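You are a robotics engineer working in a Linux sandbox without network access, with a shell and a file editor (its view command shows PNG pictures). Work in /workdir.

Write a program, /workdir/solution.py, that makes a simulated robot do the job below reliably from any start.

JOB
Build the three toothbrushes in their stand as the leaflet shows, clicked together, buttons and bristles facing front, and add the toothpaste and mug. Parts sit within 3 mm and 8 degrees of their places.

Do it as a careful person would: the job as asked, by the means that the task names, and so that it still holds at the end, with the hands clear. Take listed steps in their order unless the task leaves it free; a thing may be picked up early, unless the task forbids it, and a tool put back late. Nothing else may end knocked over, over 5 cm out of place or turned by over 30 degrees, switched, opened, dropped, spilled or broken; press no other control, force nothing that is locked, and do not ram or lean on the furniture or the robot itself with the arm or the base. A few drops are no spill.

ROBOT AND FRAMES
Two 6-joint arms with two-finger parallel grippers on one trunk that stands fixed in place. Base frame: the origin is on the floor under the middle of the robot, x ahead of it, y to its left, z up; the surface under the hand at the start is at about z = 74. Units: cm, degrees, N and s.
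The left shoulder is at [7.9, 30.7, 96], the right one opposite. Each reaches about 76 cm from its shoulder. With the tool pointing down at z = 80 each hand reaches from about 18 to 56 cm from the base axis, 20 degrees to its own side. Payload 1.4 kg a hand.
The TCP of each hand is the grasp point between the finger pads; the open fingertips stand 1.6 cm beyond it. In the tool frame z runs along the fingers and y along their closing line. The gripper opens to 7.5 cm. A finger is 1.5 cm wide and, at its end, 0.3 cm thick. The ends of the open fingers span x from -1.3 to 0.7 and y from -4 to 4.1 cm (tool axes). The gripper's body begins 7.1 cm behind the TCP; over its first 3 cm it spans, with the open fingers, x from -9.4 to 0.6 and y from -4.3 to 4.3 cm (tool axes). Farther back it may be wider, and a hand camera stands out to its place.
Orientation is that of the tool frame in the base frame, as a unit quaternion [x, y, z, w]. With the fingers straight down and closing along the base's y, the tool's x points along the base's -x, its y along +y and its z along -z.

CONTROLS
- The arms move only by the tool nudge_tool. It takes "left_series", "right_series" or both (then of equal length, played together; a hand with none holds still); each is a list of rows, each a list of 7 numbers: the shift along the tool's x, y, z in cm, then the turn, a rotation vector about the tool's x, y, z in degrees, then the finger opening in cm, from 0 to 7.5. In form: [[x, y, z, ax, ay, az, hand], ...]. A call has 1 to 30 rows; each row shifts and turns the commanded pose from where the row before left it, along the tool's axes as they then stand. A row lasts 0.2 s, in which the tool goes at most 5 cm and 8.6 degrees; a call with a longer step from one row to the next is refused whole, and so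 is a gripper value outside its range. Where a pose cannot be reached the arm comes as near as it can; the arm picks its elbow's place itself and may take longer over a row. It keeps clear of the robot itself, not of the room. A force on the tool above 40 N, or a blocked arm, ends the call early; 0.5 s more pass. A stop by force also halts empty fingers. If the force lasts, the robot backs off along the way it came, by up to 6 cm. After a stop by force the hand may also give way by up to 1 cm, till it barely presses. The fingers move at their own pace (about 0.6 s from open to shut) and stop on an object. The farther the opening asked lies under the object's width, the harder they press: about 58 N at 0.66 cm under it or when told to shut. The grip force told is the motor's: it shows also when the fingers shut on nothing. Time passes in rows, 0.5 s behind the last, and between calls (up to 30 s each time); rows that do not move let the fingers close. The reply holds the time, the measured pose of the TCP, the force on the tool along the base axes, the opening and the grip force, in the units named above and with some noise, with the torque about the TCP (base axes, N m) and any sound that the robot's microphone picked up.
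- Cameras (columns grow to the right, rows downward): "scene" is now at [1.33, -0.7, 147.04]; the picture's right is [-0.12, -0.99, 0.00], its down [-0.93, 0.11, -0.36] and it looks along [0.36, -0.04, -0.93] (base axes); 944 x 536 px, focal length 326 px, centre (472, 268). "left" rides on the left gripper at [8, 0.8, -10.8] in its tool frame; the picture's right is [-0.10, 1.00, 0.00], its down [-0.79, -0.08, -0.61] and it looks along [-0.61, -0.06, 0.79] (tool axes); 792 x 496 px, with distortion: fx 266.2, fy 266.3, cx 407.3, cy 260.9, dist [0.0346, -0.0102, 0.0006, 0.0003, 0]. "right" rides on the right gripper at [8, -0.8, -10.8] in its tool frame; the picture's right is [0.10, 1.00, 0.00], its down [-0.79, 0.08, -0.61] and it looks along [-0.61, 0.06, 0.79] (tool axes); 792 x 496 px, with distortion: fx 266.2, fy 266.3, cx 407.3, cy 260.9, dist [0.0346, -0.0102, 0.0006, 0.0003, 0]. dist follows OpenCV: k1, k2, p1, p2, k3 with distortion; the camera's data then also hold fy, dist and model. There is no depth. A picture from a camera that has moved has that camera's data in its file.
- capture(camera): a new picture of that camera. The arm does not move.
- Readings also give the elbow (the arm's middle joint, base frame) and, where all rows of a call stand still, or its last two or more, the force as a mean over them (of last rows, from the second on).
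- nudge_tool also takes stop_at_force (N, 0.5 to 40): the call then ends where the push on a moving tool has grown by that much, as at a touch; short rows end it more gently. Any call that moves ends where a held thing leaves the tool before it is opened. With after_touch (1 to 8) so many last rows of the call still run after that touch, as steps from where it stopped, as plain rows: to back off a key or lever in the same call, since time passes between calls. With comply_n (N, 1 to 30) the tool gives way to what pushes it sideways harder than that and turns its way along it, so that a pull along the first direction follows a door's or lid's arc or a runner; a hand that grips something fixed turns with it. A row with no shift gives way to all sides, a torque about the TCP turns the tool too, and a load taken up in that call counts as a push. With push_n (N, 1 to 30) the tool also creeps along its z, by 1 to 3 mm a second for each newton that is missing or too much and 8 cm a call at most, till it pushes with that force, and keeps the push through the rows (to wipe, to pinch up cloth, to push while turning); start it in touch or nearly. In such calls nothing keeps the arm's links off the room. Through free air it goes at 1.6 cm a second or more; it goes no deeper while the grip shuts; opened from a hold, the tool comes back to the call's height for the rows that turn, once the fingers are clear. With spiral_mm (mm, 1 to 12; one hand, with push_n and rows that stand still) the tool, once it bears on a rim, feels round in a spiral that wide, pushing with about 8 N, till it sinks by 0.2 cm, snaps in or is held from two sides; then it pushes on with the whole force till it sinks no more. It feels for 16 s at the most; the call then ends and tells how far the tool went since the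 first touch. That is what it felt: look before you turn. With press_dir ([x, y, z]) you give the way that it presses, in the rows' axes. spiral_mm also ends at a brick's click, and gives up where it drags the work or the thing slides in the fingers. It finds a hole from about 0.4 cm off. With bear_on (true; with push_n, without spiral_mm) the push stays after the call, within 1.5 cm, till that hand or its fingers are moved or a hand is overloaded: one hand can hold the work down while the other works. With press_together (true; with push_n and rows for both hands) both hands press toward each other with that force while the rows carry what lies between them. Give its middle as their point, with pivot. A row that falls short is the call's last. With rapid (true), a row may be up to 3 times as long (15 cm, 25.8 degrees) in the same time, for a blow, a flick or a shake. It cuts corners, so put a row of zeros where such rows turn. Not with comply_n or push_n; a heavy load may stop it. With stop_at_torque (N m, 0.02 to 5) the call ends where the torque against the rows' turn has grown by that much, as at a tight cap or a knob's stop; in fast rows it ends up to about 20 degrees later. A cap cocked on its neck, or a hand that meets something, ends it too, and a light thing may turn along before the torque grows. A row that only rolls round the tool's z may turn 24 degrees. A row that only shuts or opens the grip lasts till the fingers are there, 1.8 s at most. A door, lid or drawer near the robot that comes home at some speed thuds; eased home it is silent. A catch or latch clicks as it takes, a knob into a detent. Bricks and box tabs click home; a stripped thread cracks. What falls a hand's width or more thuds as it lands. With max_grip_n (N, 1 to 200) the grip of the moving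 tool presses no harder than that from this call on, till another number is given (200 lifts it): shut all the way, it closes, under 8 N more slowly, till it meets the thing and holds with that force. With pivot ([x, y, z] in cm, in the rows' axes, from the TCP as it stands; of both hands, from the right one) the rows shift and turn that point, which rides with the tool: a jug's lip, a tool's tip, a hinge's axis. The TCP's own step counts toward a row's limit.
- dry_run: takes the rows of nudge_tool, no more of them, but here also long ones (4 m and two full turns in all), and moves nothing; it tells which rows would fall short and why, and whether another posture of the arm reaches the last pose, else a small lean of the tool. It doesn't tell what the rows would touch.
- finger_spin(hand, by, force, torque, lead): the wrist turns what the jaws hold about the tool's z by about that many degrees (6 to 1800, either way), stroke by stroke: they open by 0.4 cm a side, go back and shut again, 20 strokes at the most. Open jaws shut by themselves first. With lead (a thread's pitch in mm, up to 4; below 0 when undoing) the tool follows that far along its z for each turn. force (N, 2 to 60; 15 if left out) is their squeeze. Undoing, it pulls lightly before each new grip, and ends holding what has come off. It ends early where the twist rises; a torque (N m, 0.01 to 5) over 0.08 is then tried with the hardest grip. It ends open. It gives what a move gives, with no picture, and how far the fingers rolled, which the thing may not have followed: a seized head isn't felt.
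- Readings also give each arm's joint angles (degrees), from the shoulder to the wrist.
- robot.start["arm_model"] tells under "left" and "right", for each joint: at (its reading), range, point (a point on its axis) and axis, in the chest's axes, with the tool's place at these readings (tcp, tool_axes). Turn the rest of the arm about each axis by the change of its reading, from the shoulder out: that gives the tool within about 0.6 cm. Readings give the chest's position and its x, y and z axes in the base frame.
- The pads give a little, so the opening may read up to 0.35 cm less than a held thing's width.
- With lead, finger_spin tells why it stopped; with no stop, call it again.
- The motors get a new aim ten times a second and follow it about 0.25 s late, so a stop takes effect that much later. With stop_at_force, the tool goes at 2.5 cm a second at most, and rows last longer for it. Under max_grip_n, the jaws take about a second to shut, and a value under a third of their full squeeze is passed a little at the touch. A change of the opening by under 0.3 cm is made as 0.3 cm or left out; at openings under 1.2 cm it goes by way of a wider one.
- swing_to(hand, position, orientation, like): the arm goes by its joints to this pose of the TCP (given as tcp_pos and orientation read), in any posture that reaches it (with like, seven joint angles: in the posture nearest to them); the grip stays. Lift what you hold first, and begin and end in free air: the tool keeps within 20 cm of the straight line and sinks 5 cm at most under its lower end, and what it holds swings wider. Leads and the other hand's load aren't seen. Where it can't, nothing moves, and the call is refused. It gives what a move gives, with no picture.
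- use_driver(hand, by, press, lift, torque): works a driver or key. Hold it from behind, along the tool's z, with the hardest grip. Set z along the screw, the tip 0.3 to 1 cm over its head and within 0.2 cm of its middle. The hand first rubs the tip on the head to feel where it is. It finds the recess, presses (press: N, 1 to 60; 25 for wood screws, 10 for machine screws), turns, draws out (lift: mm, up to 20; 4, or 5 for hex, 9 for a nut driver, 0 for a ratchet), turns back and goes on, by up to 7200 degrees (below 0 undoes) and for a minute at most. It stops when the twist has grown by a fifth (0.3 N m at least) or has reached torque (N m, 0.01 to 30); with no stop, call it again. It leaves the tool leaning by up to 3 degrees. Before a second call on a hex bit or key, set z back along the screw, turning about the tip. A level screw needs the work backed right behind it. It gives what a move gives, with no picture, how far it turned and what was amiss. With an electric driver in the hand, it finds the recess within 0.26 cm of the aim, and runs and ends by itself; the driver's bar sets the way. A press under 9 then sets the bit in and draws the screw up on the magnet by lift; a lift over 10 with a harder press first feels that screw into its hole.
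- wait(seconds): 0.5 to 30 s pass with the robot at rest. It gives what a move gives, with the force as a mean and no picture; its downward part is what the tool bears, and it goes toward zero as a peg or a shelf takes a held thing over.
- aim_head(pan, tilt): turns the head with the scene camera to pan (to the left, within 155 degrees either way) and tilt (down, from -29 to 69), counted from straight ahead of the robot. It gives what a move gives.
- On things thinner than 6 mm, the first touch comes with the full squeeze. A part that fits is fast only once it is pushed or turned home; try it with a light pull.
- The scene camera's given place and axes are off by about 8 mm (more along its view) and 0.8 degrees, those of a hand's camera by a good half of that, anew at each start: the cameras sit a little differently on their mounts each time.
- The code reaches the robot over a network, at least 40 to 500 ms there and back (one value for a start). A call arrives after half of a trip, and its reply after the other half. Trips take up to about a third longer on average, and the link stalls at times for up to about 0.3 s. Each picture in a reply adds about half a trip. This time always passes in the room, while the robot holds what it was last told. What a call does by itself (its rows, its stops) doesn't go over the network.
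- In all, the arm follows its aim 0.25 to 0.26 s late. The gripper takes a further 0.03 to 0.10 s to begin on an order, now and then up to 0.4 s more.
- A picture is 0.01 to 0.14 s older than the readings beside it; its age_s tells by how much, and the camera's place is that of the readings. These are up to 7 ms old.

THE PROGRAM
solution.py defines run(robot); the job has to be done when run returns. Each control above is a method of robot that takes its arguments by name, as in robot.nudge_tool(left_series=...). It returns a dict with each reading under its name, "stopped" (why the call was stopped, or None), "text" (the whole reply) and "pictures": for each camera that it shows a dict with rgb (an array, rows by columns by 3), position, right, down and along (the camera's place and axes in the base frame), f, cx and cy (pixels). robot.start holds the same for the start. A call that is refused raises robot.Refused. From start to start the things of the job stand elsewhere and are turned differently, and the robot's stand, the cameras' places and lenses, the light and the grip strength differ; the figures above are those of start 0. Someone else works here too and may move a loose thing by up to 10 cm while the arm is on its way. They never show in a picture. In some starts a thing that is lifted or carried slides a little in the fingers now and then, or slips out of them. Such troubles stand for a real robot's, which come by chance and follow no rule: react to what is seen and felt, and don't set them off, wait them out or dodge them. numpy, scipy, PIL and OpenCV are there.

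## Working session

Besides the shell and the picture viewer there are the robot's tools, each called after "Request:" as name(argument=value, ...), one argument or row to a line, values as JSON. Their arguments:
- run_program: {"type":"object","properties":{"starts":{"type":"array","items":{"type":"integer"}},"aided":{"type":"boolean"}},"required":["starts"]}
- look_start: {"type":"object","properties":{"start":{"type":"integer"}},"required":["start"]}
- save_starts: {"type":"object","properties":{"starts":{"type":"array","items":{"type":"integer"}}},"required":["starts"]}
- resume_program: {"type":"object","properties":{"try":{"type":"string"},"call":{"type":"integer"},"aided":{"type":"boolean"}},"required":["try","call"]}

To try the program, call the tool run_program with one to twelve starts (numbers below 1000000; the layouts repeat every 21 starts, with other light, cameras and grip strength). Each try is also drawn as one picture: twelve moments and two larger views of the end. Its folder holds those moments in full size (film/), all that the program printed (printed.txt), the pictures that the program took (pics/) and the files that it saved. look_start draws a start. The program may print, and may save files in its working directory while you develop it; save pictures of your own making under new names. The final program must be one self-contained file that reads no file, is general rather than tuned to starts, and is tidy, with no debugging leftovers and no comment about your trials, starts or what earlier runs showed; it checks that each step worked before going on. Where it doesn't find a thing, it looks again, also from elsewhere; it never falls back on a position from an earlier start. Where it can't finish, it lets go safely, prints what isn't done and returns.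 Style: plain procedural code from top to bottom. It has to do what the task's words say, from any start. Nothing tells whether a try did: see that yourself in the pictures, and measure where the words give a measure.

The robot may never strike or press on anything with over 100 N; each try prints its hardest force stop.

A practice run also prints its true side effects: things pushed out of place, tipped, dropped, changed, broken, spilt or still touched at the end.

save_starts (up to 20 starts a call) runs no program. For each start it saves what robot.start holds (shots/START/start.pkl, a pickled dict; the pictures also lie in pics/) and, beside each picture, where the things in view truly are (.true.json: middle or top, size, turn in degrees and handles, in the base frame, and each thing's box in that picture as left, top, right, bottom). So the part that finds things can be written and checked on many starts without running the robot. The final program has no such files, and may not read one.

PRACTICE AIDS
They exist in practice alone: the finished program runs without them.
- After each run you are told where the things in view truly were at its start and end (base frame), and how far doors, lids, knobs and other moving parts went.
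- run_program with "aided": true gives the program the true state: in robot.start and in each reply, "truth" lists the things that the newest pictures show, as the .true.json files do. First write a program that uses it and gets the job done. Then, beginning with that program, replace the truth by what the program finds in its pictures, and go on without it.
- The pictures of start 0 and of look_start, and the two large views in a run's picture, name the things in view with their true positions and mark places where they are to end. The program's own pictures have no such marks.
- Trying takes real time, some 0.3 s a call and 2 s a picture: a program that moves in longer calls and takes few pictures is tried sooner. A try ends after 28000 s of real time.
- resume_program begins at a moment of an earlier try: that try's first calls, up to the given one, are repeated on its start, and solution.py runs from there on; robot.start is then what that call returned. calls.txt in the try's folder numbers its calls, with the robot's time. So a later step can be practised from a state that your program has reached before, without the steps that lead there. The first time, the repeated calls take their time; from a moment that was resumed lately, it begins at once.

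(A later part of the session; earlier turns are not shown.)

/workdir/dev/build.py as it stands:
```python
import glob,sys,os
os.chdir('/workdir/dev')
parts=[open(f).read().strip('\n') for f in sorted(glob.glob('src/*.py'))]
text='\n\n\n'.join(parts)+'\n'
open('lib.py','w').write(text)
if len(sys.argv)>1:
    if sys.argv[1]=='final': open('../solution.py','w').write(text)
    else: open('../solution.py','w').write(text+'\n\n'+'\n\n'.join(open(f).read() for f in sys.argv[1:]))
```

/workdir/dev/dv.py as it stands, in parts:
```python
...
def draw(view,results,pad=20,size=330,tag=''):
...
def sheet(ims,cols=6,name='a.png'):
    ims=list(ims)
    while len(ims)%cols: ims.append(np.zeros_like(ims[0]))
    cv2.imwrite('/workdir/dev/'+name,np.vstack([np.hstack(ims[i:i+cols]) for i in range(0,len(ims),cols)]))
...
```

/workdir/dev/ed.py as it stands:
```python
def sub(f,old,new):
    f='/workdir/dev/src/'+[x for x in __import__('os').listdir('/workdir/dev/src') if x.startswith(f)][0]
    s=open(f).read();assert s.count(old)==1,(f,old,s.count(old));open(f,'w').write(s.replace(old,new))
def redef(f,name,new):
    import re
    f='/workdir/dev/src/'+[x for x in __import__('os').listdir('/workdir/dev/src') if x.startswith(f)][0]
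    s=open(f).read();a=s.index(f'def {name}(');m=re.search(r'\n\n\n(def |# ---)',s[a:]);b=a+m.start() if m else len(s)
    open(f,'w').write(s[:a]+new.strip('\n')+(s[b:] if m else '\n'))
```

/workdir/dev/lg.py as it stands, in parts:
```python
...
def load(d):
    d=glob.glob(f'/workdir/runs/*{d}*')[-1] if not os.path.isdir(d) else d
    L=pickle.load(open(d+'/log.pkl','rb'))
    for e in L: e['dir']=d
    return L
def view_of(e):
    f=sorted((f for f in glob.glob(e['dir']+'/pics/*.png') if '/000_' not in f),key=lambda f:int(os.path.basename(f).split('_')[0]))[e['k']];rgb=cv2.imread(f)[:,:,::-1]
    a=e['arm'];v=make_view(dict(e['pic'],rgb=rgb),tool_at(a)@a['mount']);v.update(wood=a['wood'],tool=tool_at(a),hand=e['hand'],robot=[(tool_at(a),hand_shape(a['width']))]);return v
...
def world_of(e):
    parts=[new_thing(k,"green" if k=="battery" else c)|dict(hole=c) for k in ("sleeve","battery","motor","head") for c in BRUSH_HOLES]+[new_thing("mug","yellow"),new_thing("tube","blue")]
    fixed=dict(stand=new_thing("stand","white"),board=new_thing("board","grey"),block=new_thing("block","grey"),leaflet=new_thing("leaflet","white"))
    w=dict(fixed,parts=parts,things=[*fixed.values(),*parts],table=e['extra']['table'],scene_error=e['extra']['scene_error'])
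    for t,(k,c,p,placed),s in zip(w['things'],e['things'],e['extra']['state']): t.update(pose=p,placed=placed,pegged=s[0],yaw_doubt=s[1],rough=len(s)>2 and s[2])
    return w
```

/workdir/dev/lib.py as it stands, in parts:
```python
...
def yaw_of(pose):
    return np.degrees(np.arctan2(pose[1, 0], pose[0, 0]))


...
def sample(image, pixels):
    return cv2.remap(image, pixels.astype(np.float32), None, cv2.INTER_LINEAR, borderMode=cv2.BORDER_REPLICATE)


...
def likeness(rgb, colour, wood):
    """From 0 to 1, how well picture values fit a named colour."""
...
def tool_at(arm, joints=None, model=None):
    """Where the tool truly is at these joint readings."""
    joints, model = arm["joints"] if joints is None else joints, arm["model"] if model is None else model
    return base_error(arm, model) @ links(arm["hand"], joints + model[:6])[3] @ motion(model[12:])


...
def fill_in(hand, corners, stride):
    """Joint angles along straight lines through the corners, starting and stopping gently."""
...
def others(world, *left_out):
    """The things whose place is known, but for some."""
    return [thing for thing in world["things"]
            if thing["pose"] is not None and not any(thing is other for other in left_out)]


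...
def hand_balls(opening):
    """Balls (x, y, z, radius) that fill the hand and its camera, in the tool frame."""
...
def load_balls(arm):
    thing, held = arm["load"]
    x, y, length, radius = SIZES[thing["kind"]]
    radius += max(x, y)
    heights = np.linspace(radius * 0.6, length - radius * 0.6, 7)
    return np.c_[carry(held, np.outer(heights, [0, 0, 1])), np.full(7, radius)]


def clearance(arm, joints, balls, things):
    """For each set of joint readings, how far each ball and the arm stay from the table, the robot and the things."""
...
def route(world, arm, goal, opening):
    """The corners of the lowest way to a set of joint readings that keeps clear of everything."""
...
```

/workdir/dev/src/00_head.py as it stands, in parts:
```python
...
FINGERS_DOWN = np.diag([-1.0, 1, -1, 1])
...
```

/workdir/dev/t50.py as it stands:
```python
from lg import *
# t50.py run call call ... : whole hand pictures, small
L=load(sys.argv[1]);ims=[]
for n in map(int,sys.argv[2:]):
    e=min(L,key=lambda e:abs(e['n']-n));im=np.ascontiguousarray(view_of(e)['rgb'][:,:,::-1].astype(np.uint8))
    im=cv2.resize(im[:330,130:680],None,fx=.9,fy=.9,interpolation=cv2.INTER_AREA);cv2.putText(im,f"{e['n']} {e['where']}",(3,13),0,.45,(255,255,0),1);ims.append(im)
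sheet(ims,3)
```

```bash
cd /workdir/dev; python3 - <<'E'
from lg import *
ims=[]
for d,ns in (('72',(91,)),('73',(53,99)),('75',(64,91)),('76',(102,)),('77',(101,)),('78',(74,100)),('79',(77,105)),('81',(54,))):
    L=load('026_start'+d)
    for e in L:
        if e['n'] in ns: ims.append(draw(view_of(e),e['fits'][:1],25,300,f"{d} {e['n']} "+' '.join(f"{f['share']:.2f}" for f in e['fits'])))
sheet(ims,6)
E
```

```text
(no output)
```

View /workdir/dev/a.png

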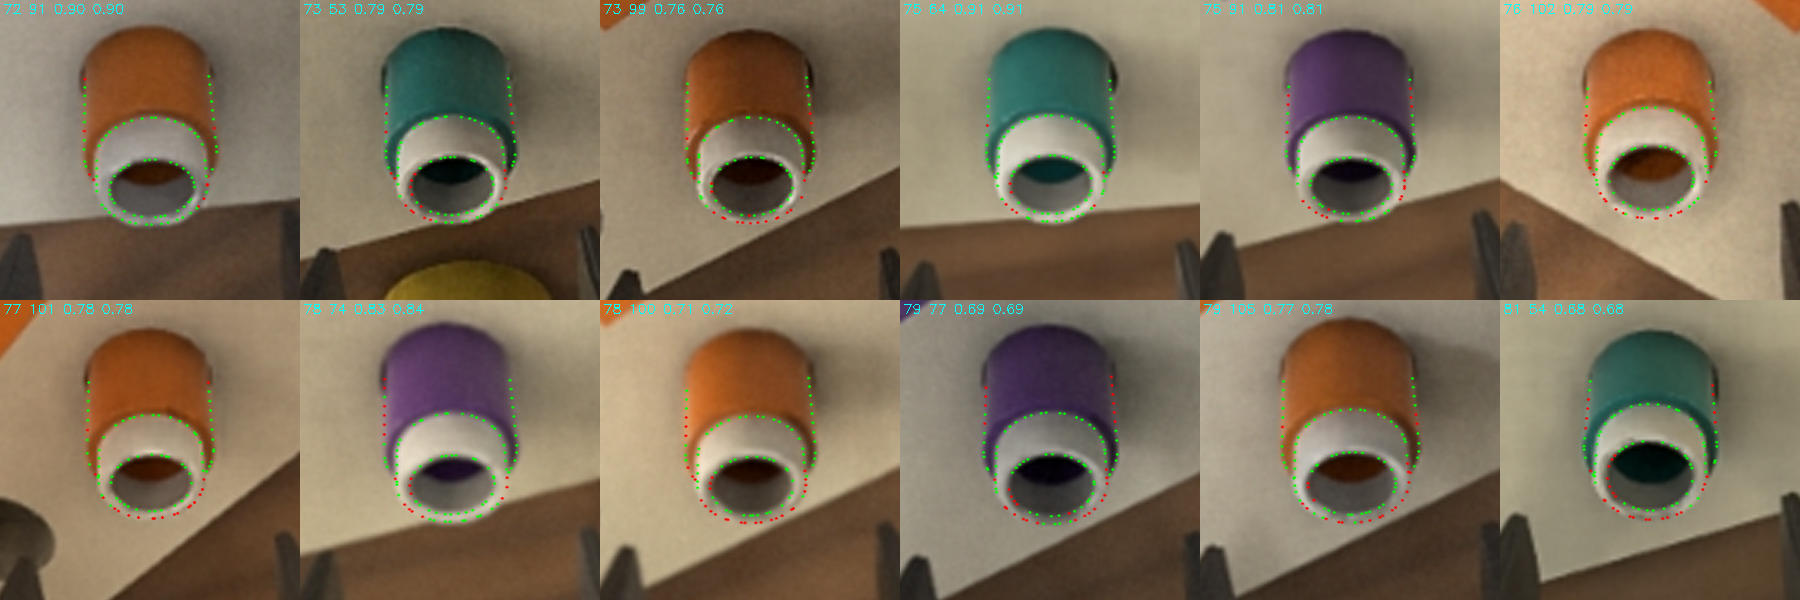

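```bash
cd /workdir/dev; python3 - <<'E'
from ed import *
redef('75','shows_colour','''
def shows_colour(view, thing, seen):
    """Whether a part's colour lines the outline that was fitted for it, or fills it."""
    own = seen["line"]["colours"] == thing["colour"] if seen["count"] else []
    if not any(own):
        return False
    pixels, normals = seen["line"]["pixels"][own], seen["line"]["normals"][own]
    rings = np.linspace(pixels - 3 * normals, pixels.mean(0), 5)[:-1]
    return likeness(sample(view["rgb"], rings), thing["colour"], view["wood"]).mean(1).max() > 0.3
''')
E
python3 build.py; awk '/== sleeve.o/{f=1} f&&c++<24' ../runs/026_start75/notes.txt | cut -c1-200; grep -A22 "TURN 320" ../runs/026_start77/notes.txt | cut -c1-200
```

```text
== sleeve.o left head 28 pitch 10 cost 0.4   call 98
  see 101 True 0.98 0.98 [-0.29 -0.07 -0.05 -0.  ] |true [ 0.06 -0.08  0.05] z74.0 t0
  see 103 True 0.93 0.93 [-0.01 -0.    0.01 -0.  ] |true [ 0.05 -0.08  0.04] z74.0 t0
  see 105 True 0.94 0.93 [ 0.02 -0.03 -0.03 -0.  ] |true [ 0.03 -0.04  0.07] z74.0 t0
  grip 106 2.27 56.9
  load 108 w 2.27 1.00 foot [-0.02 -0.03  0.03] rot [-0.32  0.26  0.01] |true [ 0.05 -0.13  0.11] z76.9 t0
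  route 109 top 13.5
   # 110 TEXT ["left hand out of reach, approached as far as the arm can: row 5 (row 5: the arm would meet the robot's body; short by 1.3 cm and 0.0 degrees)"]
   # 111 TEXT ["left hand out of reach, approached as far as the arm can: row 1 (row 1: the arm would meet the robot's body; short by 0.4 cm and 1.0 degrees)"]
  load 112 w 2.27 1.00 foot [-0.01  0.    0.01] rot [0.04 0.13 0.  ] |true [ 0.02 -0.2   0.12] z84.8 t0
  seat 0.99 base [-0.01  0.26] foot [-23.39 -29.02   8.04]
   # 113 TEXT ['stopped in row 17 (left hand): the force on the tool passed its limit at 47 N (the readings are from after the stop); the commanded pose is now the measured one']
  load 114 w 2.26 1.00 foot [-0.04 -0.03  0.16] rot [-0.1  1.1  0.1] |true [ 0.09 -0.06  0.13] z75.9 t5
  seat 0.92 base [-0.2   0.08] foot [ -5.03 -18.6   -0.87]
   # 115 TEXT ['stopped in row 20 (left hand): the arm was blocked; the commanded pose is now the measured one']
   # 116 TEXT ['stopped in row 7 (left hand): the arm was blocked; the commanded pose is now the measured one']
  SINK 116 1.5 aim [-0.25  0.05 -0.43] from [ -1.44 -28.35  -0.83] end [  4.33 -43.7   -0.94] 
   # 117 TEXT ["left hand out of reach, approached as far as the arm can: row 16 (row 16: the arm would meet the robot's body; short by 0.4 cm and 0.0 degrees)"]
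   # 118 TEXT ["left hand out of reach, approached as far as the arm can: row 1 (row 1: the arm would meet the robot's body; short by 0.9 cm and 1.0 degrees)"]
   # 119 TEXT ["left hand out of reach, approached as far as the arm can: row 1 (row 1: the arm would meet the robot's body; short by 1.0 cm and 1.0 degrees)"]
  load 121 w 2.24 0.62 0.72 0.67 0.55 0.31 foot [ 0.06  0.03 -0.29] rot [-0.    0.05 -0.  ] |true [ 0.06  0.5  -0.05] z75.6 t34
  seat 0.00 None
  FOLLOW STAND [-0.  0.  0.  0.  0. -0.]
  seat 0.00 None
  TURN 320 tube.b doubt 1.7 |true [ 0.1  -0.06  0.  ] z74.0 t0 y-1
== tube.b left head 77 pitch 50 cost 6.2   call 321
  see 323 True 0.92 0.94 [-0.12 -0.13  0.17 -0.4 ] |true [ 0.22  0.06 -0.17] z74.0 t0 y-0
  see 325 True 0.91 0.91 [ 0.04  0.3  -0.01 -0.24] |true [ 0.19 -0.19 -0.16] z74.0 t0 y0
  grip 326 4.3 15.0
  load 328 w 4.26 0.86 0.89 0.89 0.95 0.56 foot [ 0.07  0.05 -0.09] rot [ 0.25 -0.37 -0.02] |true [ 0.16 -0.23 -0.08] z76.0 t1 y0
  route 329 top 14.1
   # 330 TEXT ['heard: pop, thud']
  load 332 w 4.26 0.80 0.85 0.87 0.70 0.59 foot [ 0.09 -0.   -0.04] rot [ 0.02 -0.39  0.16] |true [-0.14 -0.13  0.1 ] z78.1 t1 y-0
  seat 0.91 base [0.14 0.14] foot [-0.1 -0.3  1.3]
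  load 334 w 4.26 0.79 0.87 0.87 0.64 0.51 foot [ 0.03 -0.   -0.03] rot [ 0.   -0.16  0.19] |true [-0.18 -0.11  0.08] z77.4 t1 y-0
  seat 1.00 base [0.1  0.06] foot [0.03 0.27 0.51]
  SINK 336 1.5 aim [ 0.05  0.03 -0.29] from [0.12 0.2  0.84] end [ 0.1  -0.1  -0.25] 
  SINK 338 1.5 aim [-0.12  0.03 -0.29] from [-0.17 -0.07  0.87] end [-0.06 -0.04 -0.31] 
  SINK 339 0.5 aim [-0.1   0.01 -2.09] from [-0.06 -0.04 -0.31] end [ 1.47 -0.35 -0.52] 
  SINK 341 1.5 aim [ 0.22  0.04 -0.29] from [0.25 0.09 0.77] end [ 0.29  0.24 -0.33] 
  SINK 342 0.5 aim [ 0.24  0.11 -2.09] from [ 0.29  0.24 -0.33] end [ 1.64 -0.46 -0.55] 
  SINK 344 1.5 aim [-0.    0.18 -0.29] from [0.1  0.25 0.8 ] end [-0.16  0.5  -0.47] 
  SINK 345 0.5 aim [-0.06  0.29 -2.09] from [-0.16  0.5  -0.47] end [ 1.04 -0.3  -0.96] 
  SINK 347 1.5 aim [ 0.01 -0.13 -0.29] from [ 0.17 -0.11  0.73] end [-0.43  0.2  -0.64] 
  SINK 348 0.5 aim [-0.14 -0.01 -2.09] from [-0.43  0.2  -0.64] end [-0.31  0.12 -2.38] 
   # 350 TEXT ['heard: thud, thud']
  see 351 False 0.10 0.34 [0. 0. 0. 0.] |true [-8.34 -4.97 -4.7 ] z74.0 t82 y-1
```

View /workdir/runs/026_start75/film.png

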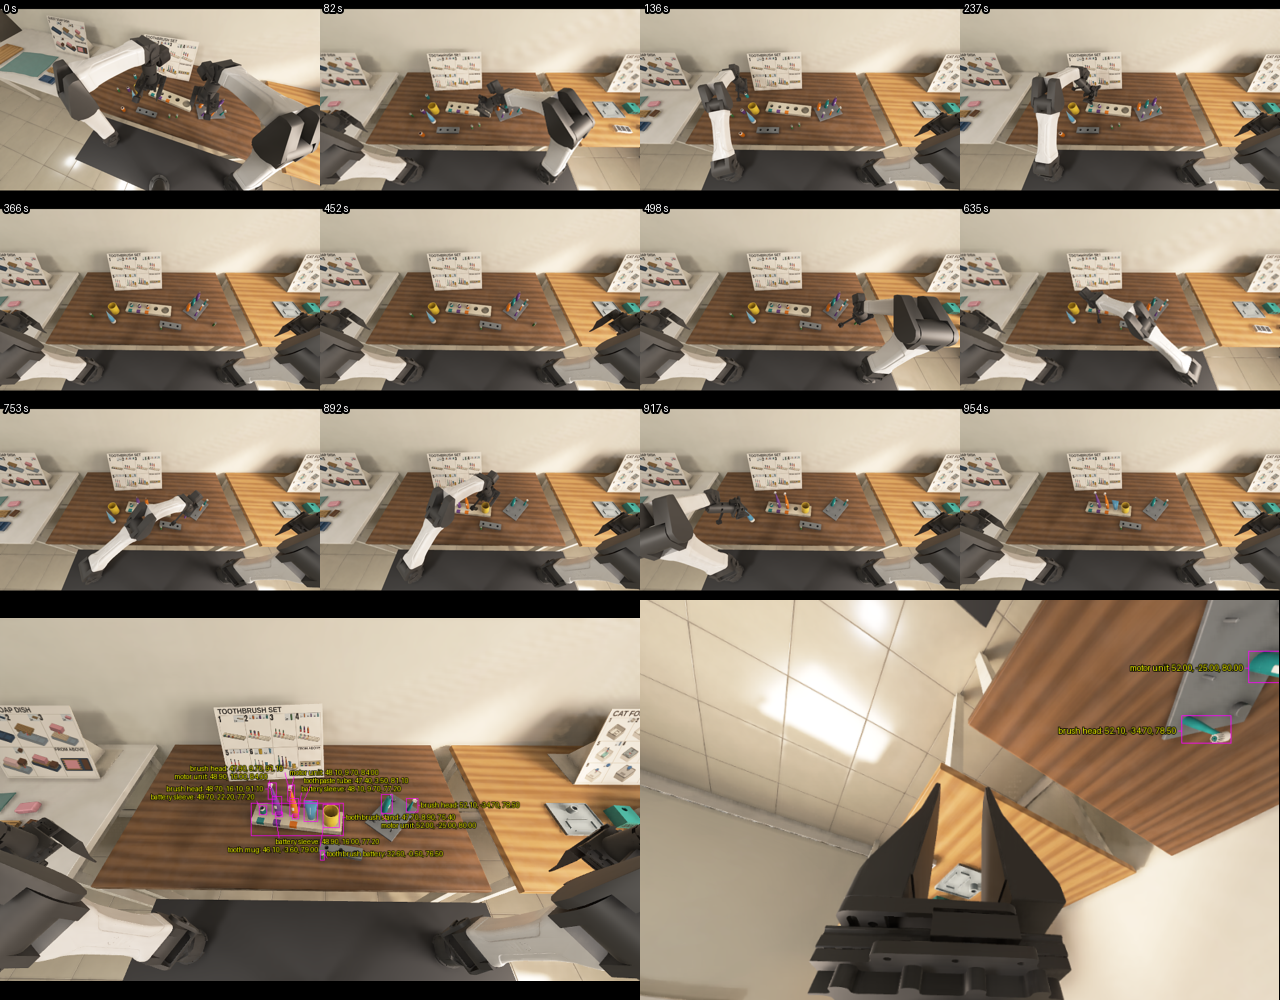

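```bash
cd /workdir/dev; cat > t54.py <<'E'
from lg import *
L=load('026_start77')
a=[e for e in L if e['n']==328][0];b=[e for e in L if e['n']==332][0]
w=world_of(a);t=w['things'][17];arm=dict(a['arm'],load=(t,a['load'][2]));w['arms']=[arm]
goal=b['arm']['joints']
c=route(w,arm,goal,0);print(arm['joints'],np.array(c))
path=np.r_[[arm['joints']],fill_in('left',[arm['joints'],*c],3.0)]
balls=np.r_[hand_balls(4.26),load_balls(arm)]
g=clearance(arm,path,balls,others(w,t))
for q,r in zip(path,g):
    k=r.argmin();T=tool_at(arm,q);print(T[:3,3],round(yaw_of(T@FINGERS_DOWN)),round(r.min(),1),k,balls[k] if k<len(balls) else 'limb')
E
python3 t54.py; ls ../runs/026_start77/film; sed -n '328,332p' ../runs/026_start77/calls.txt;  grep -A32 "INSPECT 378" ../runs/026_start81/notes.txt | cut -c1-220 | head -14
```

```text
[12.67 35.61 88.98 28.89 44.27 52.46] [[ 12.67  22.61  88.98  41.89  44.27  52.46]
 [-38.19  -7.59  81.8   79.56  42.63  53.41]
 [-38.19  36.41  81.8   35.56  42.63  53.41]]
[50.49 49.76 87.73] 76 1.4 73 [ 7.38 -0.    6.87  2.3 ]
[50.25 49.7  88.47] 76 2.1 73 [ 7.38 -0.    6.87  2.3 ]
[49.62 49.54 90.26] 76 3.9 73 [ 7.38 -0.    6.87  2.3 ]
[48.54 49.26 92.83] 76 6.5 73 [ 7.38 -0.    6.87  2.3 ]
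[47.3  48.95 95.32] 76 8.9 73 [ 7.38 -0.    6.87  2.3 ]
[47.09 47.19 97.01] 74 7.7 69 [  8.    0.  -10.9   2.3]
[47.3  44.71 98.33] 71 6.2 69 [  8.    0.  -10.9   2.3]
[47.3  42.21 99.65] 68 5.4 69 [  8.    0.  -10.9   2.3]
[ 47.11  39.71 100.95] 64 5.6 69 [  8.    0.  -10.9   2.3]
[ 46.7   37.24 102.25] 61 6.5 69 [  8.    0.  -10.9   2.3]
[ 46.08  34.8  103.55] 57 7.9 69 [  8.    0.  -10.9   2.3]
[ 45.24  32.41 104.83] 54 6.1 73 [ 7.38 -0.    6.87  2.3 ]
[ 44.18  30.11 106.09] 50 3.7 73 [ 7.38 -0.    6.87  2.3 ]
[ 42.91  27.91 107.35] 47 2.0 73 [ 7.38 -0.    6.87  2.3 ]
[ 41.41  25.83 108.58] 43 1.8 73 [ 7.38 -0.    6.87  2.3 ]
[ 39.7   23.91 109.79] 39 2.9 73 [ 7.38 -0.    6.87  2.3 ]
[ 37.78  22.18 110.98] 35 4.9 73 [ 7.38 -0.    6.87  2.3 ]
[ 35.66  20.67 112.14] 31 7.3 73 [ 7.38 -0.    6.87  2.3 ]
[ 33.34  19.41 113.26] 26 10.0 73 [ 7.38 -0.    6.87  2.3 ]
[ 34.74  17.99 112.28] 26 9.0 73 [ 7.38 -0.    6.87  2.3 ]
[ 36.66  16.57 110.83] 26 7.3 73 [ 7.38 -0.    6.87  2.3 ]
[ 38.51  15.21 109.23] 26 5.2 73 [ 7.38 -0.    6.87  2.3 ]
[ 40.27  13.92 107.47] 26 3.6 73 [ 7.38 -0.    6.87  2.3 ]
[ 41.94  12.7  105.58] 26 2.6 73 [ 7.38 -0.    6.87  2.3 ]
[ 43.5   11.56 103.55] 26 1.0 74 [ 6.13 -0.    5.81  2.3 ]
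[ 44.96  10.5  101.4 ] 26 0.0 75 [ 4.88 -0.    4.74  2.3 ]
[46.3   9.53 99.14] 26 -0.3 73 [ 7.38 -0.    6.87  2.3 ]
[47.51  8.65 96.78] 26 0.2 74 [ 6.13 -0.    5.81  2.3 ]
[48.6   7.87 94.32] 26 1.1 73 [ 7.38 -0.    6.87  2.3 ]
[49.56  7.19 91.77] 26 1.7 26 [-1.65  2.98 -3.2   0.85]
[50.07  6.83 90.21] 26 1.0 73 [ 7.38 -0.    6.87  2.3 ]
[50.23  6.72 89.69] 26 0.5 73 [ 7.38 -0.    6.87  2.3 ]
00_0s.png
01_73s.png
02_180s.png
03_288s.png
04_474s.png
05_572s.png
06_759s.png
07_899s.png
08_962s.png
09_984s.png
10_1070s.png
11_1108s.png
328 780.9 s capture
329 781.7 s capture
330 788.9 s nudge_tool
331 790.2 s nudge_tool
332 790.6 s capture
  INSPECT 378 tube.b True [33.38  0.43 75.6 ] tilt 93 to 52 |true [ 0.04 -0.01 -0.3 ] z72.5 t95 y-1
== tube.b left head -128 pitch 36 cost 10.5 FALLEN rel 57 level 5.6 open 5.2 relay [32. 24.] tilt 0 call 379
   # 382 TEXT ['the left forearm leant on something, up to 4 N']
  see 383 True 0.67 0.71 [-0.07 -0.03 -0.16 -0.47] |true [ 0.06  0.06 -0.04] z72.5 t95 y-0
   # 384 TEXT ['the left forearm leant on something, up to 21 N', 'stopped in row 9 (left hand): the arm was blocked; the commanded pose is now the measured one']
  see 385 True 0.93 0.88 [ 0.01 -0.1   0.15  0.06] |true [-0.07  0.25 -0.22] z72.5 t95 y1
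   # 386 TEXT ['the left forearm leant on something, up to 20 N', 'stopped in row 17 (left hand): the arm was blocked (forearm on something outside); the commanded pose is now the meas
  see 387 False 0.00 0.00 [ 0.  0.  0. -0.] |true [-0.07  0.25 -0.22] z72.5 t95 y1
   # 389 TEXT ['the left forearm leant on something, up to 5 N']
  TAKE FAILED width 5.21
  END False placed False
  STALL tube.b 3
== tube.b left head -129 pitch 37 cost 14.3 FALLEN rel 57 level 5.6 open 5.2 relay [32. 24.] tilt 0 call 391
   # 393 TEXT ['the left forearm leant on something, up to 5 N']
```

```bash
cd /workdir/dev; awk '/== head.p/{f=1} f' ../runs/026_start78/notes.txt | cut -c1-175 | head -48; python3 t50.py 026_start78 322 326 364 412 428 444
```

```text
== head.p right head 26 pitch 20 cost 5.7  relay [38. -6.] tilt 0 call 279
  board 0.96 [-0.25 -0.1  -1.1 ]
  see 282 True 0.89 0.89 [ 0.01 -0.04 -0.04  0.15] |true [-0.2   0.11  0.02] z74.8 t0 y1
  see 284 True 0.82 0.82 [ 0.04  0.14 -0.09  0.38] |true [-0.24 -0.04  0.11] z74.8 t0 y0
  grip 285 1.12 60.1
  load 287 w 1.12 0.92 foot [-0.    0.02 -0.  ] rot [-0.15  0.04  0.  ] |true [-0.24  0.05  0.11] z77.3 t0 y0
  route 288 top 4.2
  load 290 w 1.12 0.98 foot [-0.   -0.01 -0.  ] rot [-0.07  0.    0.  ] |true [-0.16  0.07  0.1 ] z76.1 t0 y-0
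  SINK 292 short [0.13 0.06 0.09]
  END True placed False
== head.p left head 0 pitch 20 cost 0.2   call 295
  see 299 True 0.77 0.76 [ 0.16  0.07 -0.02 -0.19] |true [-0.36 -0.01 -0.03] z74.0 t0 y-0
  see 301 True 0.88 0.87 [ 0.06  0.04  0.04 -0.16] |true [-0.44 -0.06 -0.07] z74.0 t0 y0
  grip 302 1.14 59.9
  load 304 w 1.14 1.00 foot [ 0.01 -0.05  0.01] rot [-1.09 -0.01  0.  ] |true [-0.47 -0.11 -0.12] z76.5 t1 y0
  route 305 top 24.8
  load 307 w 1.14 0.97 foot [-0.    0.01  0.  ] rot [ 0.06 -0.02  0.  ] |true [-0.33 -0.2  -0.01] z91.2 t1 y-0
  seat 0.98 0.81 base [0.04 0.08] foot [ 0.06 -0.19  2.05]
  load 309 w 1.14 0.86 0.96 0.86 1.00 0.95 foot [ 0.22 -0.   -0.19] rot [ 0.02 -1.7   0.  ] |true [-0.41 -0.18  0.21] z90.1 t1 y-0
  seat 0.98 0.73 base [0.03 0.07] foot [0.1  0.3  0.75]
  SINK 311 1.5 aim [-0.06  0.08 -0.29] from [-0.1   0.08  0.78] end [-0.29  0.14 -0.68] 
  PRESS False calls 2 foot [ 0.12  0.44 13.77]
  SINK 315 1.5 aim [-0.23  0.08 -0.29] from [-0.32  0.04  0.55] end [-0.37  0.1  -0.83] 
  PRESS False calls 2 foot [ 0.1   0.43 13.71]
  SINK 319 1.5 aim [ 0.11  0.08 -0.29] from [0.03 0.12 0.68] end [ 0.58 -0.04  0.41] 
  SINK 321 1.5 aim [-0.11  0.23 -0.29] from [-0.16  0.2   0.74] end [0.28 0.09 0.44] 
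  SINK 323 1.5 aim [-0.11 -0.08 -0.29] from [-0.22 -0.06  0.64] end [ 0.26 -0.25  0.43] 
  load 325 w 1.12 0.91 foot [-0.01  0.01  0.  ] rot [0.41 0.06 0.01] |true [-0.32 -0.11  0.15] z91.2 t1 y-0
  seat 0.97 0.19 base [0.06 0.06] foot [0.36 0.25 1.88]
  load 327 w 1.12 0.95 foot [-0.01  0.    0.  ] rot [ 0.32  0.06 -0.  ] |true [-0.31 -0.09  0.18] z90.1 t2 y-0
  seat 0.97 0.37 base [0.07 0.12] foot [ 0.02 -0.07  0.75]
  SINK 329 1.5 aim [-0.03  0.1  -0.28] from [0.03 0.11 0.77] end [0.35 0.01 0.44] 
  SINK 331 1.5 aim [-0.37  0.1  -0.28] from [-0.36  0.11  0.87] end [-0.05  0.03  0.43] 
  SINK 333 1.5 aim [ 0.31  0.1  -0.28] from [0.27 0.1  0.66] end [0.73 0.02 0.34] 
  SINK 335 1.5 aim [-0.25  0.27 -0.28] from [-0.16  0.29  0.87] end [0.22 0.07 0.4 ] 
  SINK 337 1.5 aim [-0.25 -0.07 -0.28] from [-0.24 -0.06  0.81] end [ 0.22 -0.16  0.42] 
  load 339 w 1.12 0.96 foot [-0.08 -0.   -0.08] rot [-0.31  0.24 -0.01] |true [-0.09 -0.14  0.23] z91.1 t7 y-0
  seat 0.97 0.18 base [0.09 0.12] foot [0.24 0.08 1.71]
  load 341 w 1.12 0.93 foot [-0.01  0.01  0.01] rot [0.54 0.09 0.  ] |true [-0.12 -0.08  0.28] z90.1 t8 y-0
  seat 0.95 0.37 base [0.05 0.1 ] foot [-0.    0.07  0.77]
  SINK 343 1.5 aim [-0.11  0.11 -0.3 ] from [-0.14  0.11  0.81] end [ 0.28 -0.03  0.33] 
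  SINK 345 1.5 aim [-0.53  0.11 -0.3 ] from [-0.54  0.08  0.86] end [-0.24 -0.03  0.33] 
  SINK 347 1.5 aim [ 0.09  0.3  -0.3 ] from [0.17 0.32 0.76] end [0.48 0.22 0.3 ] 
  SINK 349 1.5 aim [ 0.1  -0.07 -0.3 ] from [ 0.14 -0.05  0.72] end [ 0.42 -0.15  0.3 ] 
  SINK 351 1.5 aim [-0.42  0.11 -0.3 ] from [-0.45  0.14  0.77] end [-0.16 -0.07  0.29] 
  route 352 top 21.7
  load 354 w 1.1 0.60 0.53 0.54 0.38 0.29 foot [ 0.3  -0.09  0.43] rot [ 0.46 -0.66  0.01] |true [ 1.2  -0.25 -1.25] z77.1 t76 y-2
  SINK 356 short [-0.   -0.17  0.84]
```

View /workdir/dev/a.png

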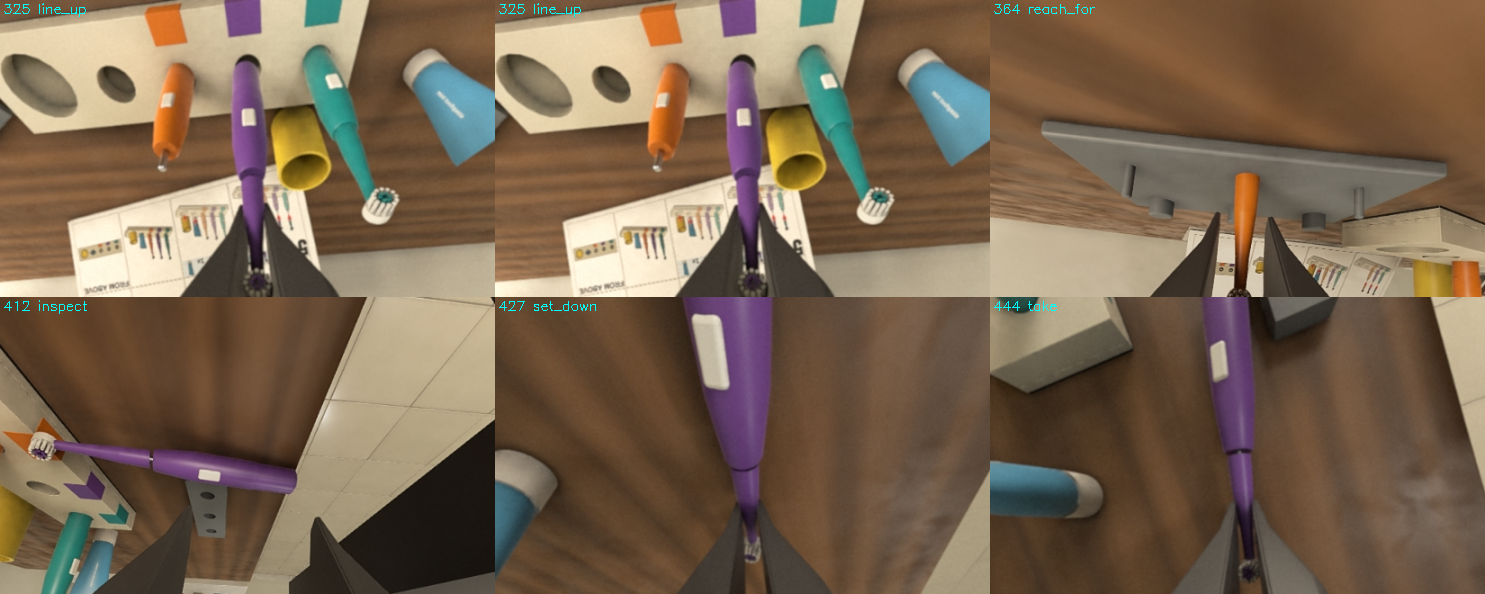

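```bash
cd /workdir/dev; grep -B7 -A4 "PRESS False" ../runs/02[0-2]*/notes.txt | cut -d/ -f3- | cut -c1-190 | sed 's/notes.txt//' | head -50; grep -h "PRESS False" ../runs/026*/notes.txt; grep -h PRESS ../runs/026*/notes.txt | awk '{print $2,$4,($NF+0>10)?"head":"motor"}' | sort | uniq -c
```

```text
022_start55/-  SINK 277 1.5 aim [ 0.02 -0.15 -0.27] from [ 0.04 -0.18  0.67] end [ 0.27 -0.04  0.14] 
022_start55/-  load 279 w 1.06 0.98 0.98 foot [0. 0. 0.] rot [-0.2  -0.03 -0.  ] |true [ 0.01 -0.12 -0.19] z90.9 t1 y0
022_start55/-  seat 1.00 0.77 stand [-0.19 -0.13 -0.04] base [ 0.2  -0.24] foot [0.04 0.04 1.88]
022_start55/-  load 281 w 1.06 1.00 1.00 foot [ 0.   -0.01 -0.01] rot [-0.22 -0.06  0.  ] |true [-0.13 -0.23 -0.26] z89.9 t0 y-0
022_start55/-  seat 1.00 0.57 stand [-0.01  0.03  0.03] base [0. 0.] foot [-0.2   0.4   0.83]
022_start55/-  SINK 283 1.5 aim [ 0.12  0.08 -0.3 ] from [0.15 0.08 0.74] end [0.25 0.28 0.07] 
022_start55/-  SINK 285 1.5 aim [ 0.45  0.09 -0.3 ] from [0.48 0.12 0.81] end [ 0.08 -0.25 -1.38] 
022_start55/:  PRESS False calls 2 foot [ 0.09  0.19 13.49]
022_start55/-  load 289 w 1.06 0.96 0.98 foot [-0.    0.01  0.01] rot [ 0.28 -0.01  0.  ] |true [-0.12 -0.22 -0.27] z91.0 t1 y0
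022_start55/-  seat 0.96 0.43 stand [-0.14 -0.1  -0.13] base [0. 0.] foot [-0.11  0.29  2.05]
022_start55/-  load 291 w 1.06 1.00 1.00 foot [ 0.   -0.   -0.01] rot [-0.17 -0.06 -0.  ] |true [-0.34 -0.28 -0.24] z89.9 t0 y1
022_start55/-  seat 1.00 0.60 stand [0.23 0.14 0.14] base [0. 0.] foot [0.2  0.34 0.8 ]
022_start55/-  SINK 293 1.5 aim [ 0.06 -0.11 -0.35] from [ 0.04 -0.19  0.95] end [0.18 0.06 0.06] 
022_start55/-  SINK 295 1.5 aim [ 0.21  0.04 -0.35] from [0.21 0.09 0.91] end [ 0.47  0.19 -0.  ] 
022_start55/-  SINK 297 1.5 aim [-0.09 -0.26 -0.35] from [-0.04 -0.25  0.66] end [ 0.09 -0.06  0.02] 
022_start55/-  SINK 299 1.5 aim [ 0.56 -0.1  -0.35] from [ 0.62 -0.1   0.56] end [ 0.11 -0.49 -1.49] 
022_start55/:  PRESS False calls 2 foot [ 0.08  0.07 13.44]
022_start55/-  load 305 w 1.06 1.00 1.00 foot [0.   0.   0.01] rot [-0.24 -0.07 -0.  ] |true [-0.16 -0.54 -0.08] z76.1 t0 y0
022_start55/-  SINK 307 short [ 0.31 -0.04  0.39]
022_start55/-  END placed False
022_start55/-== head.t left turn 90 pitch 50 cost 6.2  call 310
--
022_start55/-  SINK 335 1.5 aim [ 0.05 -0.07 -0.28] from [ 0.11 -0.16  0.6 ] end [ 0.04 -0.02  0.16] 
022_start55/-  load 337 w 1.06 0.98 0.97 foot [ 0.   -0.01  0.  ] rot [-0.29 -0.05 -0.  ] |true [-0.05 -0.37 -0.27] z90.5 t0 y-4
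022_start55/-  seat 1.00 0.55 stand [ 0.05 -0.01  0.06] base [0. 0.] foot [-0.05  0.16  1.53]
022_start55/-  load 339 w 1.06 0.97 0.98 foot [-0.  0. -0.] rot [ 0.25 -0.04  0.  ] |true [-0.01 -0.29 -0.36] z89.8 t0 y-4
022_start55/-  seat 1.00 0.70 stand [-0.02  0.08 -0.02] base [ 0.1  -0.19] foot [0.12 0.   0.8 ]
022_start55/-  SINK 341 1.5 aim [ 0.14  0.07 -0.27] from [0.17 0.04 0.89] end [0.38 0.07 0.15] 
022_start55/-  SINK 343 1.5 aim [ 0.47  0.07 -0.27] from [0.48 0.2  0.84] end [ 0.16 -0.47 -1.48] 
022_start55/:  PRESS False calls 2 foot [ 0.29  0.17 13.46]
022_start55/-  load 347 w 1.06 0.98 0.98 foot [-0.    0.    0.01] rot [-0.34 -0.03 -0.  ] |true [-0.08 -0.22 -0.22] z90.7 t0 y-4
022_start55/-  seat 1.00 0.58 stand [-0.19 -0.12 -0.07] base [0. 0.] foot [0.39 0.38 1.77]
022_start55/-  load 349 w 1.06 0.98 0.98 foot [ 0.   -0.   -0.01] rot [ 0.24 -0.05  0.  ] |true [-0.13 -0.27 -0.21] z90.0 t0 y-4
022_start55/-  seat 1.00 0.48 stand [0.14 0.04 0.09] base [0. 0.] foot [0.13 0.14 0.96]
022_start55/-  SINK 351 1.5 aim [ 0.01 -0.06 -0.34] from [-0.02 -0.05  0.67] end [0.12 0.17 0.08] 
022_start55/-  SINK 353 1.5 aim [ 0.16  0.09 -0.34] from [0.22 0.22 1.17] end [0.37 0.39 0.16] 
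022_start55/-  SINK 355 1.5 aim [-0.14 -0.21 -0.34] from [-0.24 -0.22  0.44] end [ 0.02 -0.14  0.07] 
022_start55/-  SINK 357 1.5 aim [ 0.51 -0.06 -0.34] from [0.5  0.01 0.68] end [ 0.16 -0.43 -1.27] 
022_start55/:  PRESS False calls 2 foot [ 0.17  0.04 13.51]
022_start55/-  load 363 w 1.06 0.97 0.98 foot [0. 0. 0.] rot [-0.13 -0.06 -0.  ] |true [-0.01 -0.6  -0.13] z76.1 t0 y-5
022_start55/-  SINK 365 short [ 0.22 -0.23  0.34]
022_start55/-  END placed False
022_start55/-== head.p left turn 90 pitch 44 cost 2.1  call 368
  PRESS False calls 2 foot [ 0.12  0.44 13.77]
  PRESS False calls 2 foot [ 0.1   0.43 13.71]
      2 False 2 head
      2 True 2 head
      2 True 2 motor
     19 True 3 head
     27 True 3 motor
      2 True 4 head
      1 True 4 motor
```

```bash
cd /workdir/dev; for s in 78 79 80 81; do echo "### $s";  awk '/TURN.*tube/{f=1} f' ../runs/026_start$s/notes.txt | grep -E "==|SINK|grip|END" | cut -c1-125 | head -14; done
```

```text
### 78
== tube.b left head -27 pitch 10 cost 6.2   call 492
  grip 497 1.28 12.5
  SINK 507 1.5 aim [-0.05  0.17 -0.26] from [-0.16  0.44  1.2 ] end [-0.28 -0.09 -0.71] 
  SINK 508 0.5 aim [-0.13  0.08 -2.06] from [-0.28 -0.09 -0.71] end [ 0.84  0.43 -0.96] 
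  SINK 510 1.5 aim [-0.22  0.17 -0.26] from [-0.19  0.12  0.81] end [-0.27 -0.06 -0.73] 
  SINK 511 0.5 aim [-0.24  0.09 -2.06] from [-0.27 -0.06 -0.73] end [ 0.35  0.27 -0.94] 
  SINK 513 1.5 aim [ 0.12  0.17 -0.26] from [0.23 0.15 0.86] end [ 0.06 -0.12 -0.78] 
  SINK 514 0.5 aim [ 0.1   0.07 -2.06] from [ 0.06 -0.12 -0.78] end [ 0.87  0.35 -1.05] 
  SINK 516 1.5 aim [-0.1   0.32 -0.26] from [-0.11  0.18  0.69] end [-0.19 -0.02 -0.78] 
  SINK 517 0.5 aim [-0.13  0.21 -2.06] from [-0.19 -0.02 -0.78] end [ 0.42  0.51 -0.99] 
  SINK 519 1.5 aim [-0.1   0.02 -0.26] from [-0.09  0.1   1.01] end [-0.17 -0.2  -0.76] 
  SINK 520 0.5 aim [-0.13 -0.05 -2.06] from [-0.17 -0.2  -0.76] end [ 0.49  0.23 -0.97] 
  SINK 526 1.5 aim [-0.05  0.16 -0.25] from [-0.09  0.22  0.77] end [-0.13 -0.14 -0.73] 
  SINK 527 0.5 aim [-0.08  0.06 -2.05] from [-0.13 -0.14 -0.73] end [ 0.7   0.44 -1.2 ] 
### 79
== tube.b left head 10 pitch 20 cost 7.5  relay [26.  6.] tilt 0 call 348
  grip 353 1.16 16.9
  SINK 361 short [0.13 0.03 0.12]
  END True placed False
== tube.b right head 90 pitch 30 cost 0.8   call 364
  grip 371 1.16 17.5
  SINK 380 1.5 aim [ 0.1  -0.12 -0.29] from [ 0.08 -0.15  0.81] end [-0.05 -0.05 -0.37] 
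  SINK 381 0.5 aim [ 0.05 -0.09 -2.09] from [-0.05 -0.05 -0.37] end [ 1.55 -0.65 -0.75] 
  SINK 383 1.5 aim [-0.07 -0.13 -0.29] from [-0.03 -0.15  0.8 ] end [-0.1  -0.1  -0.38] 
  SINK 384 0.5 aim [-0.07 -0.11 -2.09] from [-0.1  -0.1  -0.38] end [ 1.2  -0.76 -0.7 ] 
  SINK 386 1.5 aim [ 0.27 -0.12 -0.29] from [ 0.4  -0.19  1.08] end [ 0.21 -0.04 -0.43] 
  SINK 387 0.5 aim [ 0.25 -0.09 -2.09] from [ 0.21 -0.04 -0.43] end [ 1.76 -0.8  -0.87] 
  SINK 389 1.5 aim [ 0.04  0.03 -0.29] from [ 0.3  -0.11  0.83] end [-0.01  0.04 -0.38] 
  SINK 390 0.5 aim [ 0.03  0.03 -2.09] from [-0.01  0.04 -0.38] end [ 1.46 -0.68 -0.75] 
### 80
== tube.b left head 11 pitch 54 cost 5.1   call 446
  grip 451 4.32 14.8
  SINK 461 1.5 aim [-0.57 -0.58 -0.1 ] from [-0.57 -0.52  1.09] end [-0.63 -0.74 -0.06] 
  SINK 463 1.5 aim [-0.74 -0.58 -0.1 ] from [-0.66 -0.78  1.25] end [-0.76 -0.78 -0.13] 
  SINK 464 0.5 aim [-0.74 -0.65 -1.9 ] from [-0.76 -0.78 -0.13] end [-0.76 -0.65 -2.08] 
  END True placed False
== tube.b left head -23 pitch 54 cost 6.6   call 468
  grip 475 4.28 15.1
  SINK 485 1.5 aim [-0.54 -0.61 -0.11] from [-0.88 -0.67  0.6 ] end [-1.51 -0.48 -1.58] 
  SINK 487 1.5 aim [-0.71 -0.61 -0.11] from [-0.63 -0.56  1.24] end [-0.59 -0.71  0.01] 
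  SINK 489 1.5 aim [-0.37 -0.61 -0.11] from [-0.54 -0.54  0.78] end [-0.12 -0.72  0.07] 
  SINK 491 1.5 aim [-0.59 -0.46 -0.11] from [-0.7  -0.67  0.88] end [-0.36 -0.45  0.14] 
  SINK 493 1.5 aim [-0.59 -0.76 -0.11] from [-0.61 -0.8   0.7 ] end [-0.45 -0.74  0.09] 
  SINK 499 1.5 aim [-0.52 -0.55 -0.09] from [-0.45 -0.55  1.19] end [-1.37 -0.56 -1.07] 
### 81
== tube.b right head 73 pitch 37 cost 1.3   call 293
  grip 302 1.13 18.2
  SINK 311 1.5 aim [ 0.04 -0.08 -0.28] from [-0.07 -0.08  0.79] end [-0.11  0.02 -0.35] 
  SINK 312 0.5 aim [-0.   -0.05 -2.08] from [-0.11  0.02 -0.35] end [ 1.84 -0.61 -0.8 ] 
  SINK 314 1.5 aim [-0.13 -0.09 -0.28] from [-0.15 -0.14  0.76] end [-0.16  0.02 -0.34] 
  SINK 315 0.5 aim [-0.13 -0.06 -2.08] from [-0.16  0.02 -0.34] end [ 1.44 -0.74 -0.81] 
  SINK 317 1.5 aim [ 0.21 -0.08 -0.28] from [ 0.49 -0.1   0.95] end [-0.03 -0.01 -0.38] 
  SINK 318 0.5 aim [ 0.14 -0.05 -2.08] from [-0.03 -0.01 -0.38] end [ 1.51 -0.82 -0.85] 
  SINK 320 1.5 aim [-0.01  0.07 -0.28] from [0.23 0.04 0.93] end [-0.26  0.1  -0.3 ] 
  SINK 321 0.5 aim [-0.09  0.08 -2.08] from [-0.26  0.1  -0.3 ] end [ 1.43 -0.82 -0.74] 
  SINK 323 1.5 aim [-0.   -0.24 -0.28] from [ 0.06 -0.15  0.83] end [-0.1  -0.3  -0.37] 
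  SINK 324 0.5 aim [-0.03 -0.26 -2.08] from [-0.1  -0.3  -0.37] end [ 1.4  -0.84 -0.78] 
  SINK 330 1.5 aim [ 0.01 -0.09 -0.3 ] from [-0.37  0.12  0.58] end [-0.09  0.09 -0.41] 
  SINK 331 0.5 aim [-0.02 -0.03 -2.1 ] from [-0.09  0.09 -0.41] end [ 1.51 -0.65 -0.95] 
```

```bash
cd /workdir/dev; for s in 72 73 74 75 76 78 79 81; do echo "### $s";  awk '/TURN.*tube/{f=1} f' ../runs/026_start$s/notes.txt | grep -E "==|SINK|load|seat" | cut -c1-170 | awk '/== /{b=""} {b=b"\n"$0} /SINK.* 0.5 aim/{print b; exit}' | tail -4; done; python3 - <<'E'
from lg import *
ims=[]
for d,ns in (('78',(503,505,522)),('79',(378,393)),('81',(307,309,326))):
    L=load('026_start'+d)
    for n in ns:
        e=min(L,key=lambda e:abs(e['n']-n));ims.append(draw(view_of(e),[f for f in e['fits'] if f['by']=='see_load'][:1],50,400,f"{d} {e['n']} "+' '.join(f"{f['share']:.2f}" for f in e['fits'])))
sheet(ims,4)
E
```

```text
### 72
  load 304 w 4.05 0.83 0.80 0.72 0.73 0.84 foot [-0.01  0.    0.01] rot [ 0.    0.09 -0.13] |true [-0.2   0.03  0.08] z77.6 t0 y-1
  seat 0.95 base [ 0.15 -0.02] foot [0.11 0.07 0.64]
  SINK 306 1.5 aim [ 0.04  0.08 -0.23] from [-0.11  0.23  0.83] end [ 0.14  0.05 -0.83] 
  SINK 307 0.5 aim [ 0.07  0.07 -2.03] from [ 0.14  0.05 -0.83] end [ 0.11 -0.09 -2.04] 
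### 73
  load 389 w 1.12 0.78 0.79 0.80 0.75 0.51 foot [ 0.02  0.   -0.01] rot [ 0.01 -0.03 -0.83] |true [ 0.06 -0.17 -0.04] z77.6 t1 y1
  seat 0.98 base [-0.    0.17] foot [-0.1  -0.29  0.76]
  SINK 391 1.5 aim [ 0.08  0.01 -0.22] from [0.08 0.02 0.86] end [-0.21  0.26 -1.02] 
  SINK 392 0.5 aim [-0.02  0.09 -2.02] from [-0.21  0.26 -1.02] end [ 0.19 -0.05 -1.98] 
### 74
  seat 1.00 base [0.11 0.01] foot [0.02 0.1  0.94]
  SINK 400 1.5 aim [-0.08  0.11 -0.28] from [-0.08  0.22  0.93] end [ 0.02 -0.06 -0.23] 
  SINK 402 1.5 aim [-0.25  0.11 -0.28] from [-0.06  0.04  0.92] end [-0.51 -0.25 -0.71] 
  SINK 403 0.5 aim [-0.34 -0.01 -2.08] from [-0.51 -0.25 -0.71] end [-0.5  -0.1  -2.18] 
### 75
  load 380 w 4.19 0.87 0.81 0.86 0.61 0.53 foot [ 0.02 -0.   -0.02] rot [ 0.02 -0.02  0.34] |true [-0.24 -0.1   0.08] z77.5 t1 y-3
  seat 0.95 base [0.18 0.01] foot [0.02 0.13 0.64]
  SINK 382 1.5 aim [ 0.1   0.   -0.26] from [0.18 0.13 0.97] end [-0.42  0.31 -0.96] 
  SINK 383 0.5 aim [-0.07  0.1  -2.06] from [-0.42  0.31 -0.96] end [-0.11  0.05 -2.03] 
### 76
  load 365 w 1.15 0.84 0.80 0.78 0.83 0.49 foot [ 0.02 -0.   -0.02] rot [ 0.04 -0.12  0.28] |true [-0.04 -0.07 -0.01] z77.9 t0 y2
  seat 1.00 base [0.11 0.03] foot [-0.1   0.09  1.09]
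  SINK 367 1.5 aim [-0.    0.02 -0.27] from [0.07 0.01 0.89] end [-0.38  0.31 -0.51] 
  SINK 368 0.5 aim [-0.12  0.12 -2.07] from [-0.38  0.31 -0.51] end [-0.14  0.24 -2.  ] 
### 78
  load 505 w 1.28 0.86 0.89 0.82 0.85 0.54 foot [ 0.03 -0.   -0.08] rot [-0.24 -0.45 -0.6 ] |true [-0.17  0.25  0.67] z78.5 t0 y-3
  seat 0.96 base [ 0.14 -0.06] foot [0.06 0.23 0.99]
  SINK 507 1.5 aim [-0.05  0.17 -0.26] from [-0.16  0.44  1.2 ] end [-0.28 -0.09 -0.71] 
  SINK 508 0.5 aim [-0.13  0.08 -2.06] from [-0.28 -0.09 -0.71] end [ 0.84  0.43 -0.96] 
### 79
  load 378 w 1.15 0.85 0.85 0.88 0.79 0.45 foot [-0.02 -0.   -0.  ] rot [ 0.03  0.05 -1.58] |true [-0.09 -0.15  0.24] z77.8 t1 y2
  seat 0.98 base [0.12 0.19] foot [ 0.13 -0.04  0.76]
  SINK 380 1.5 aim [ 0.1  -0.12 -0.29] from [ 0.08 -0.15  0.81] end [-0.05 -0.05 -0.37] 
  SINK 381 0.5 aim [ 0.05 -0.09 -2.09] from [-0.05 -0.05 -0.37] end [ 1.55 -0.65 -0.75] 
### 81
  load 309 w 1.13 0.80 0.76 0.78 0.76 0.50 foot [-0.02  0.01  0.01] rot [ 0.1   0.05 -0.34] |true [-0.09 -0.08  0.2 ] z77.8 t1 y0
  seat 1.00 base [0.09 0.13] foot [ 0.07 -0.07  0.77]
  SINK 311 1.5 aim [ 0.04 -0.08 -0.28] from [-0.07 -0.08  0.79] end [-0.11  0.02 -0.35] 
  SINK 312 0.5 aim [-0.   -0.05 -2.08] from [-0.11  0.02 -0.35] end [ 1.84 -0.61 -0.8 ] 
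```

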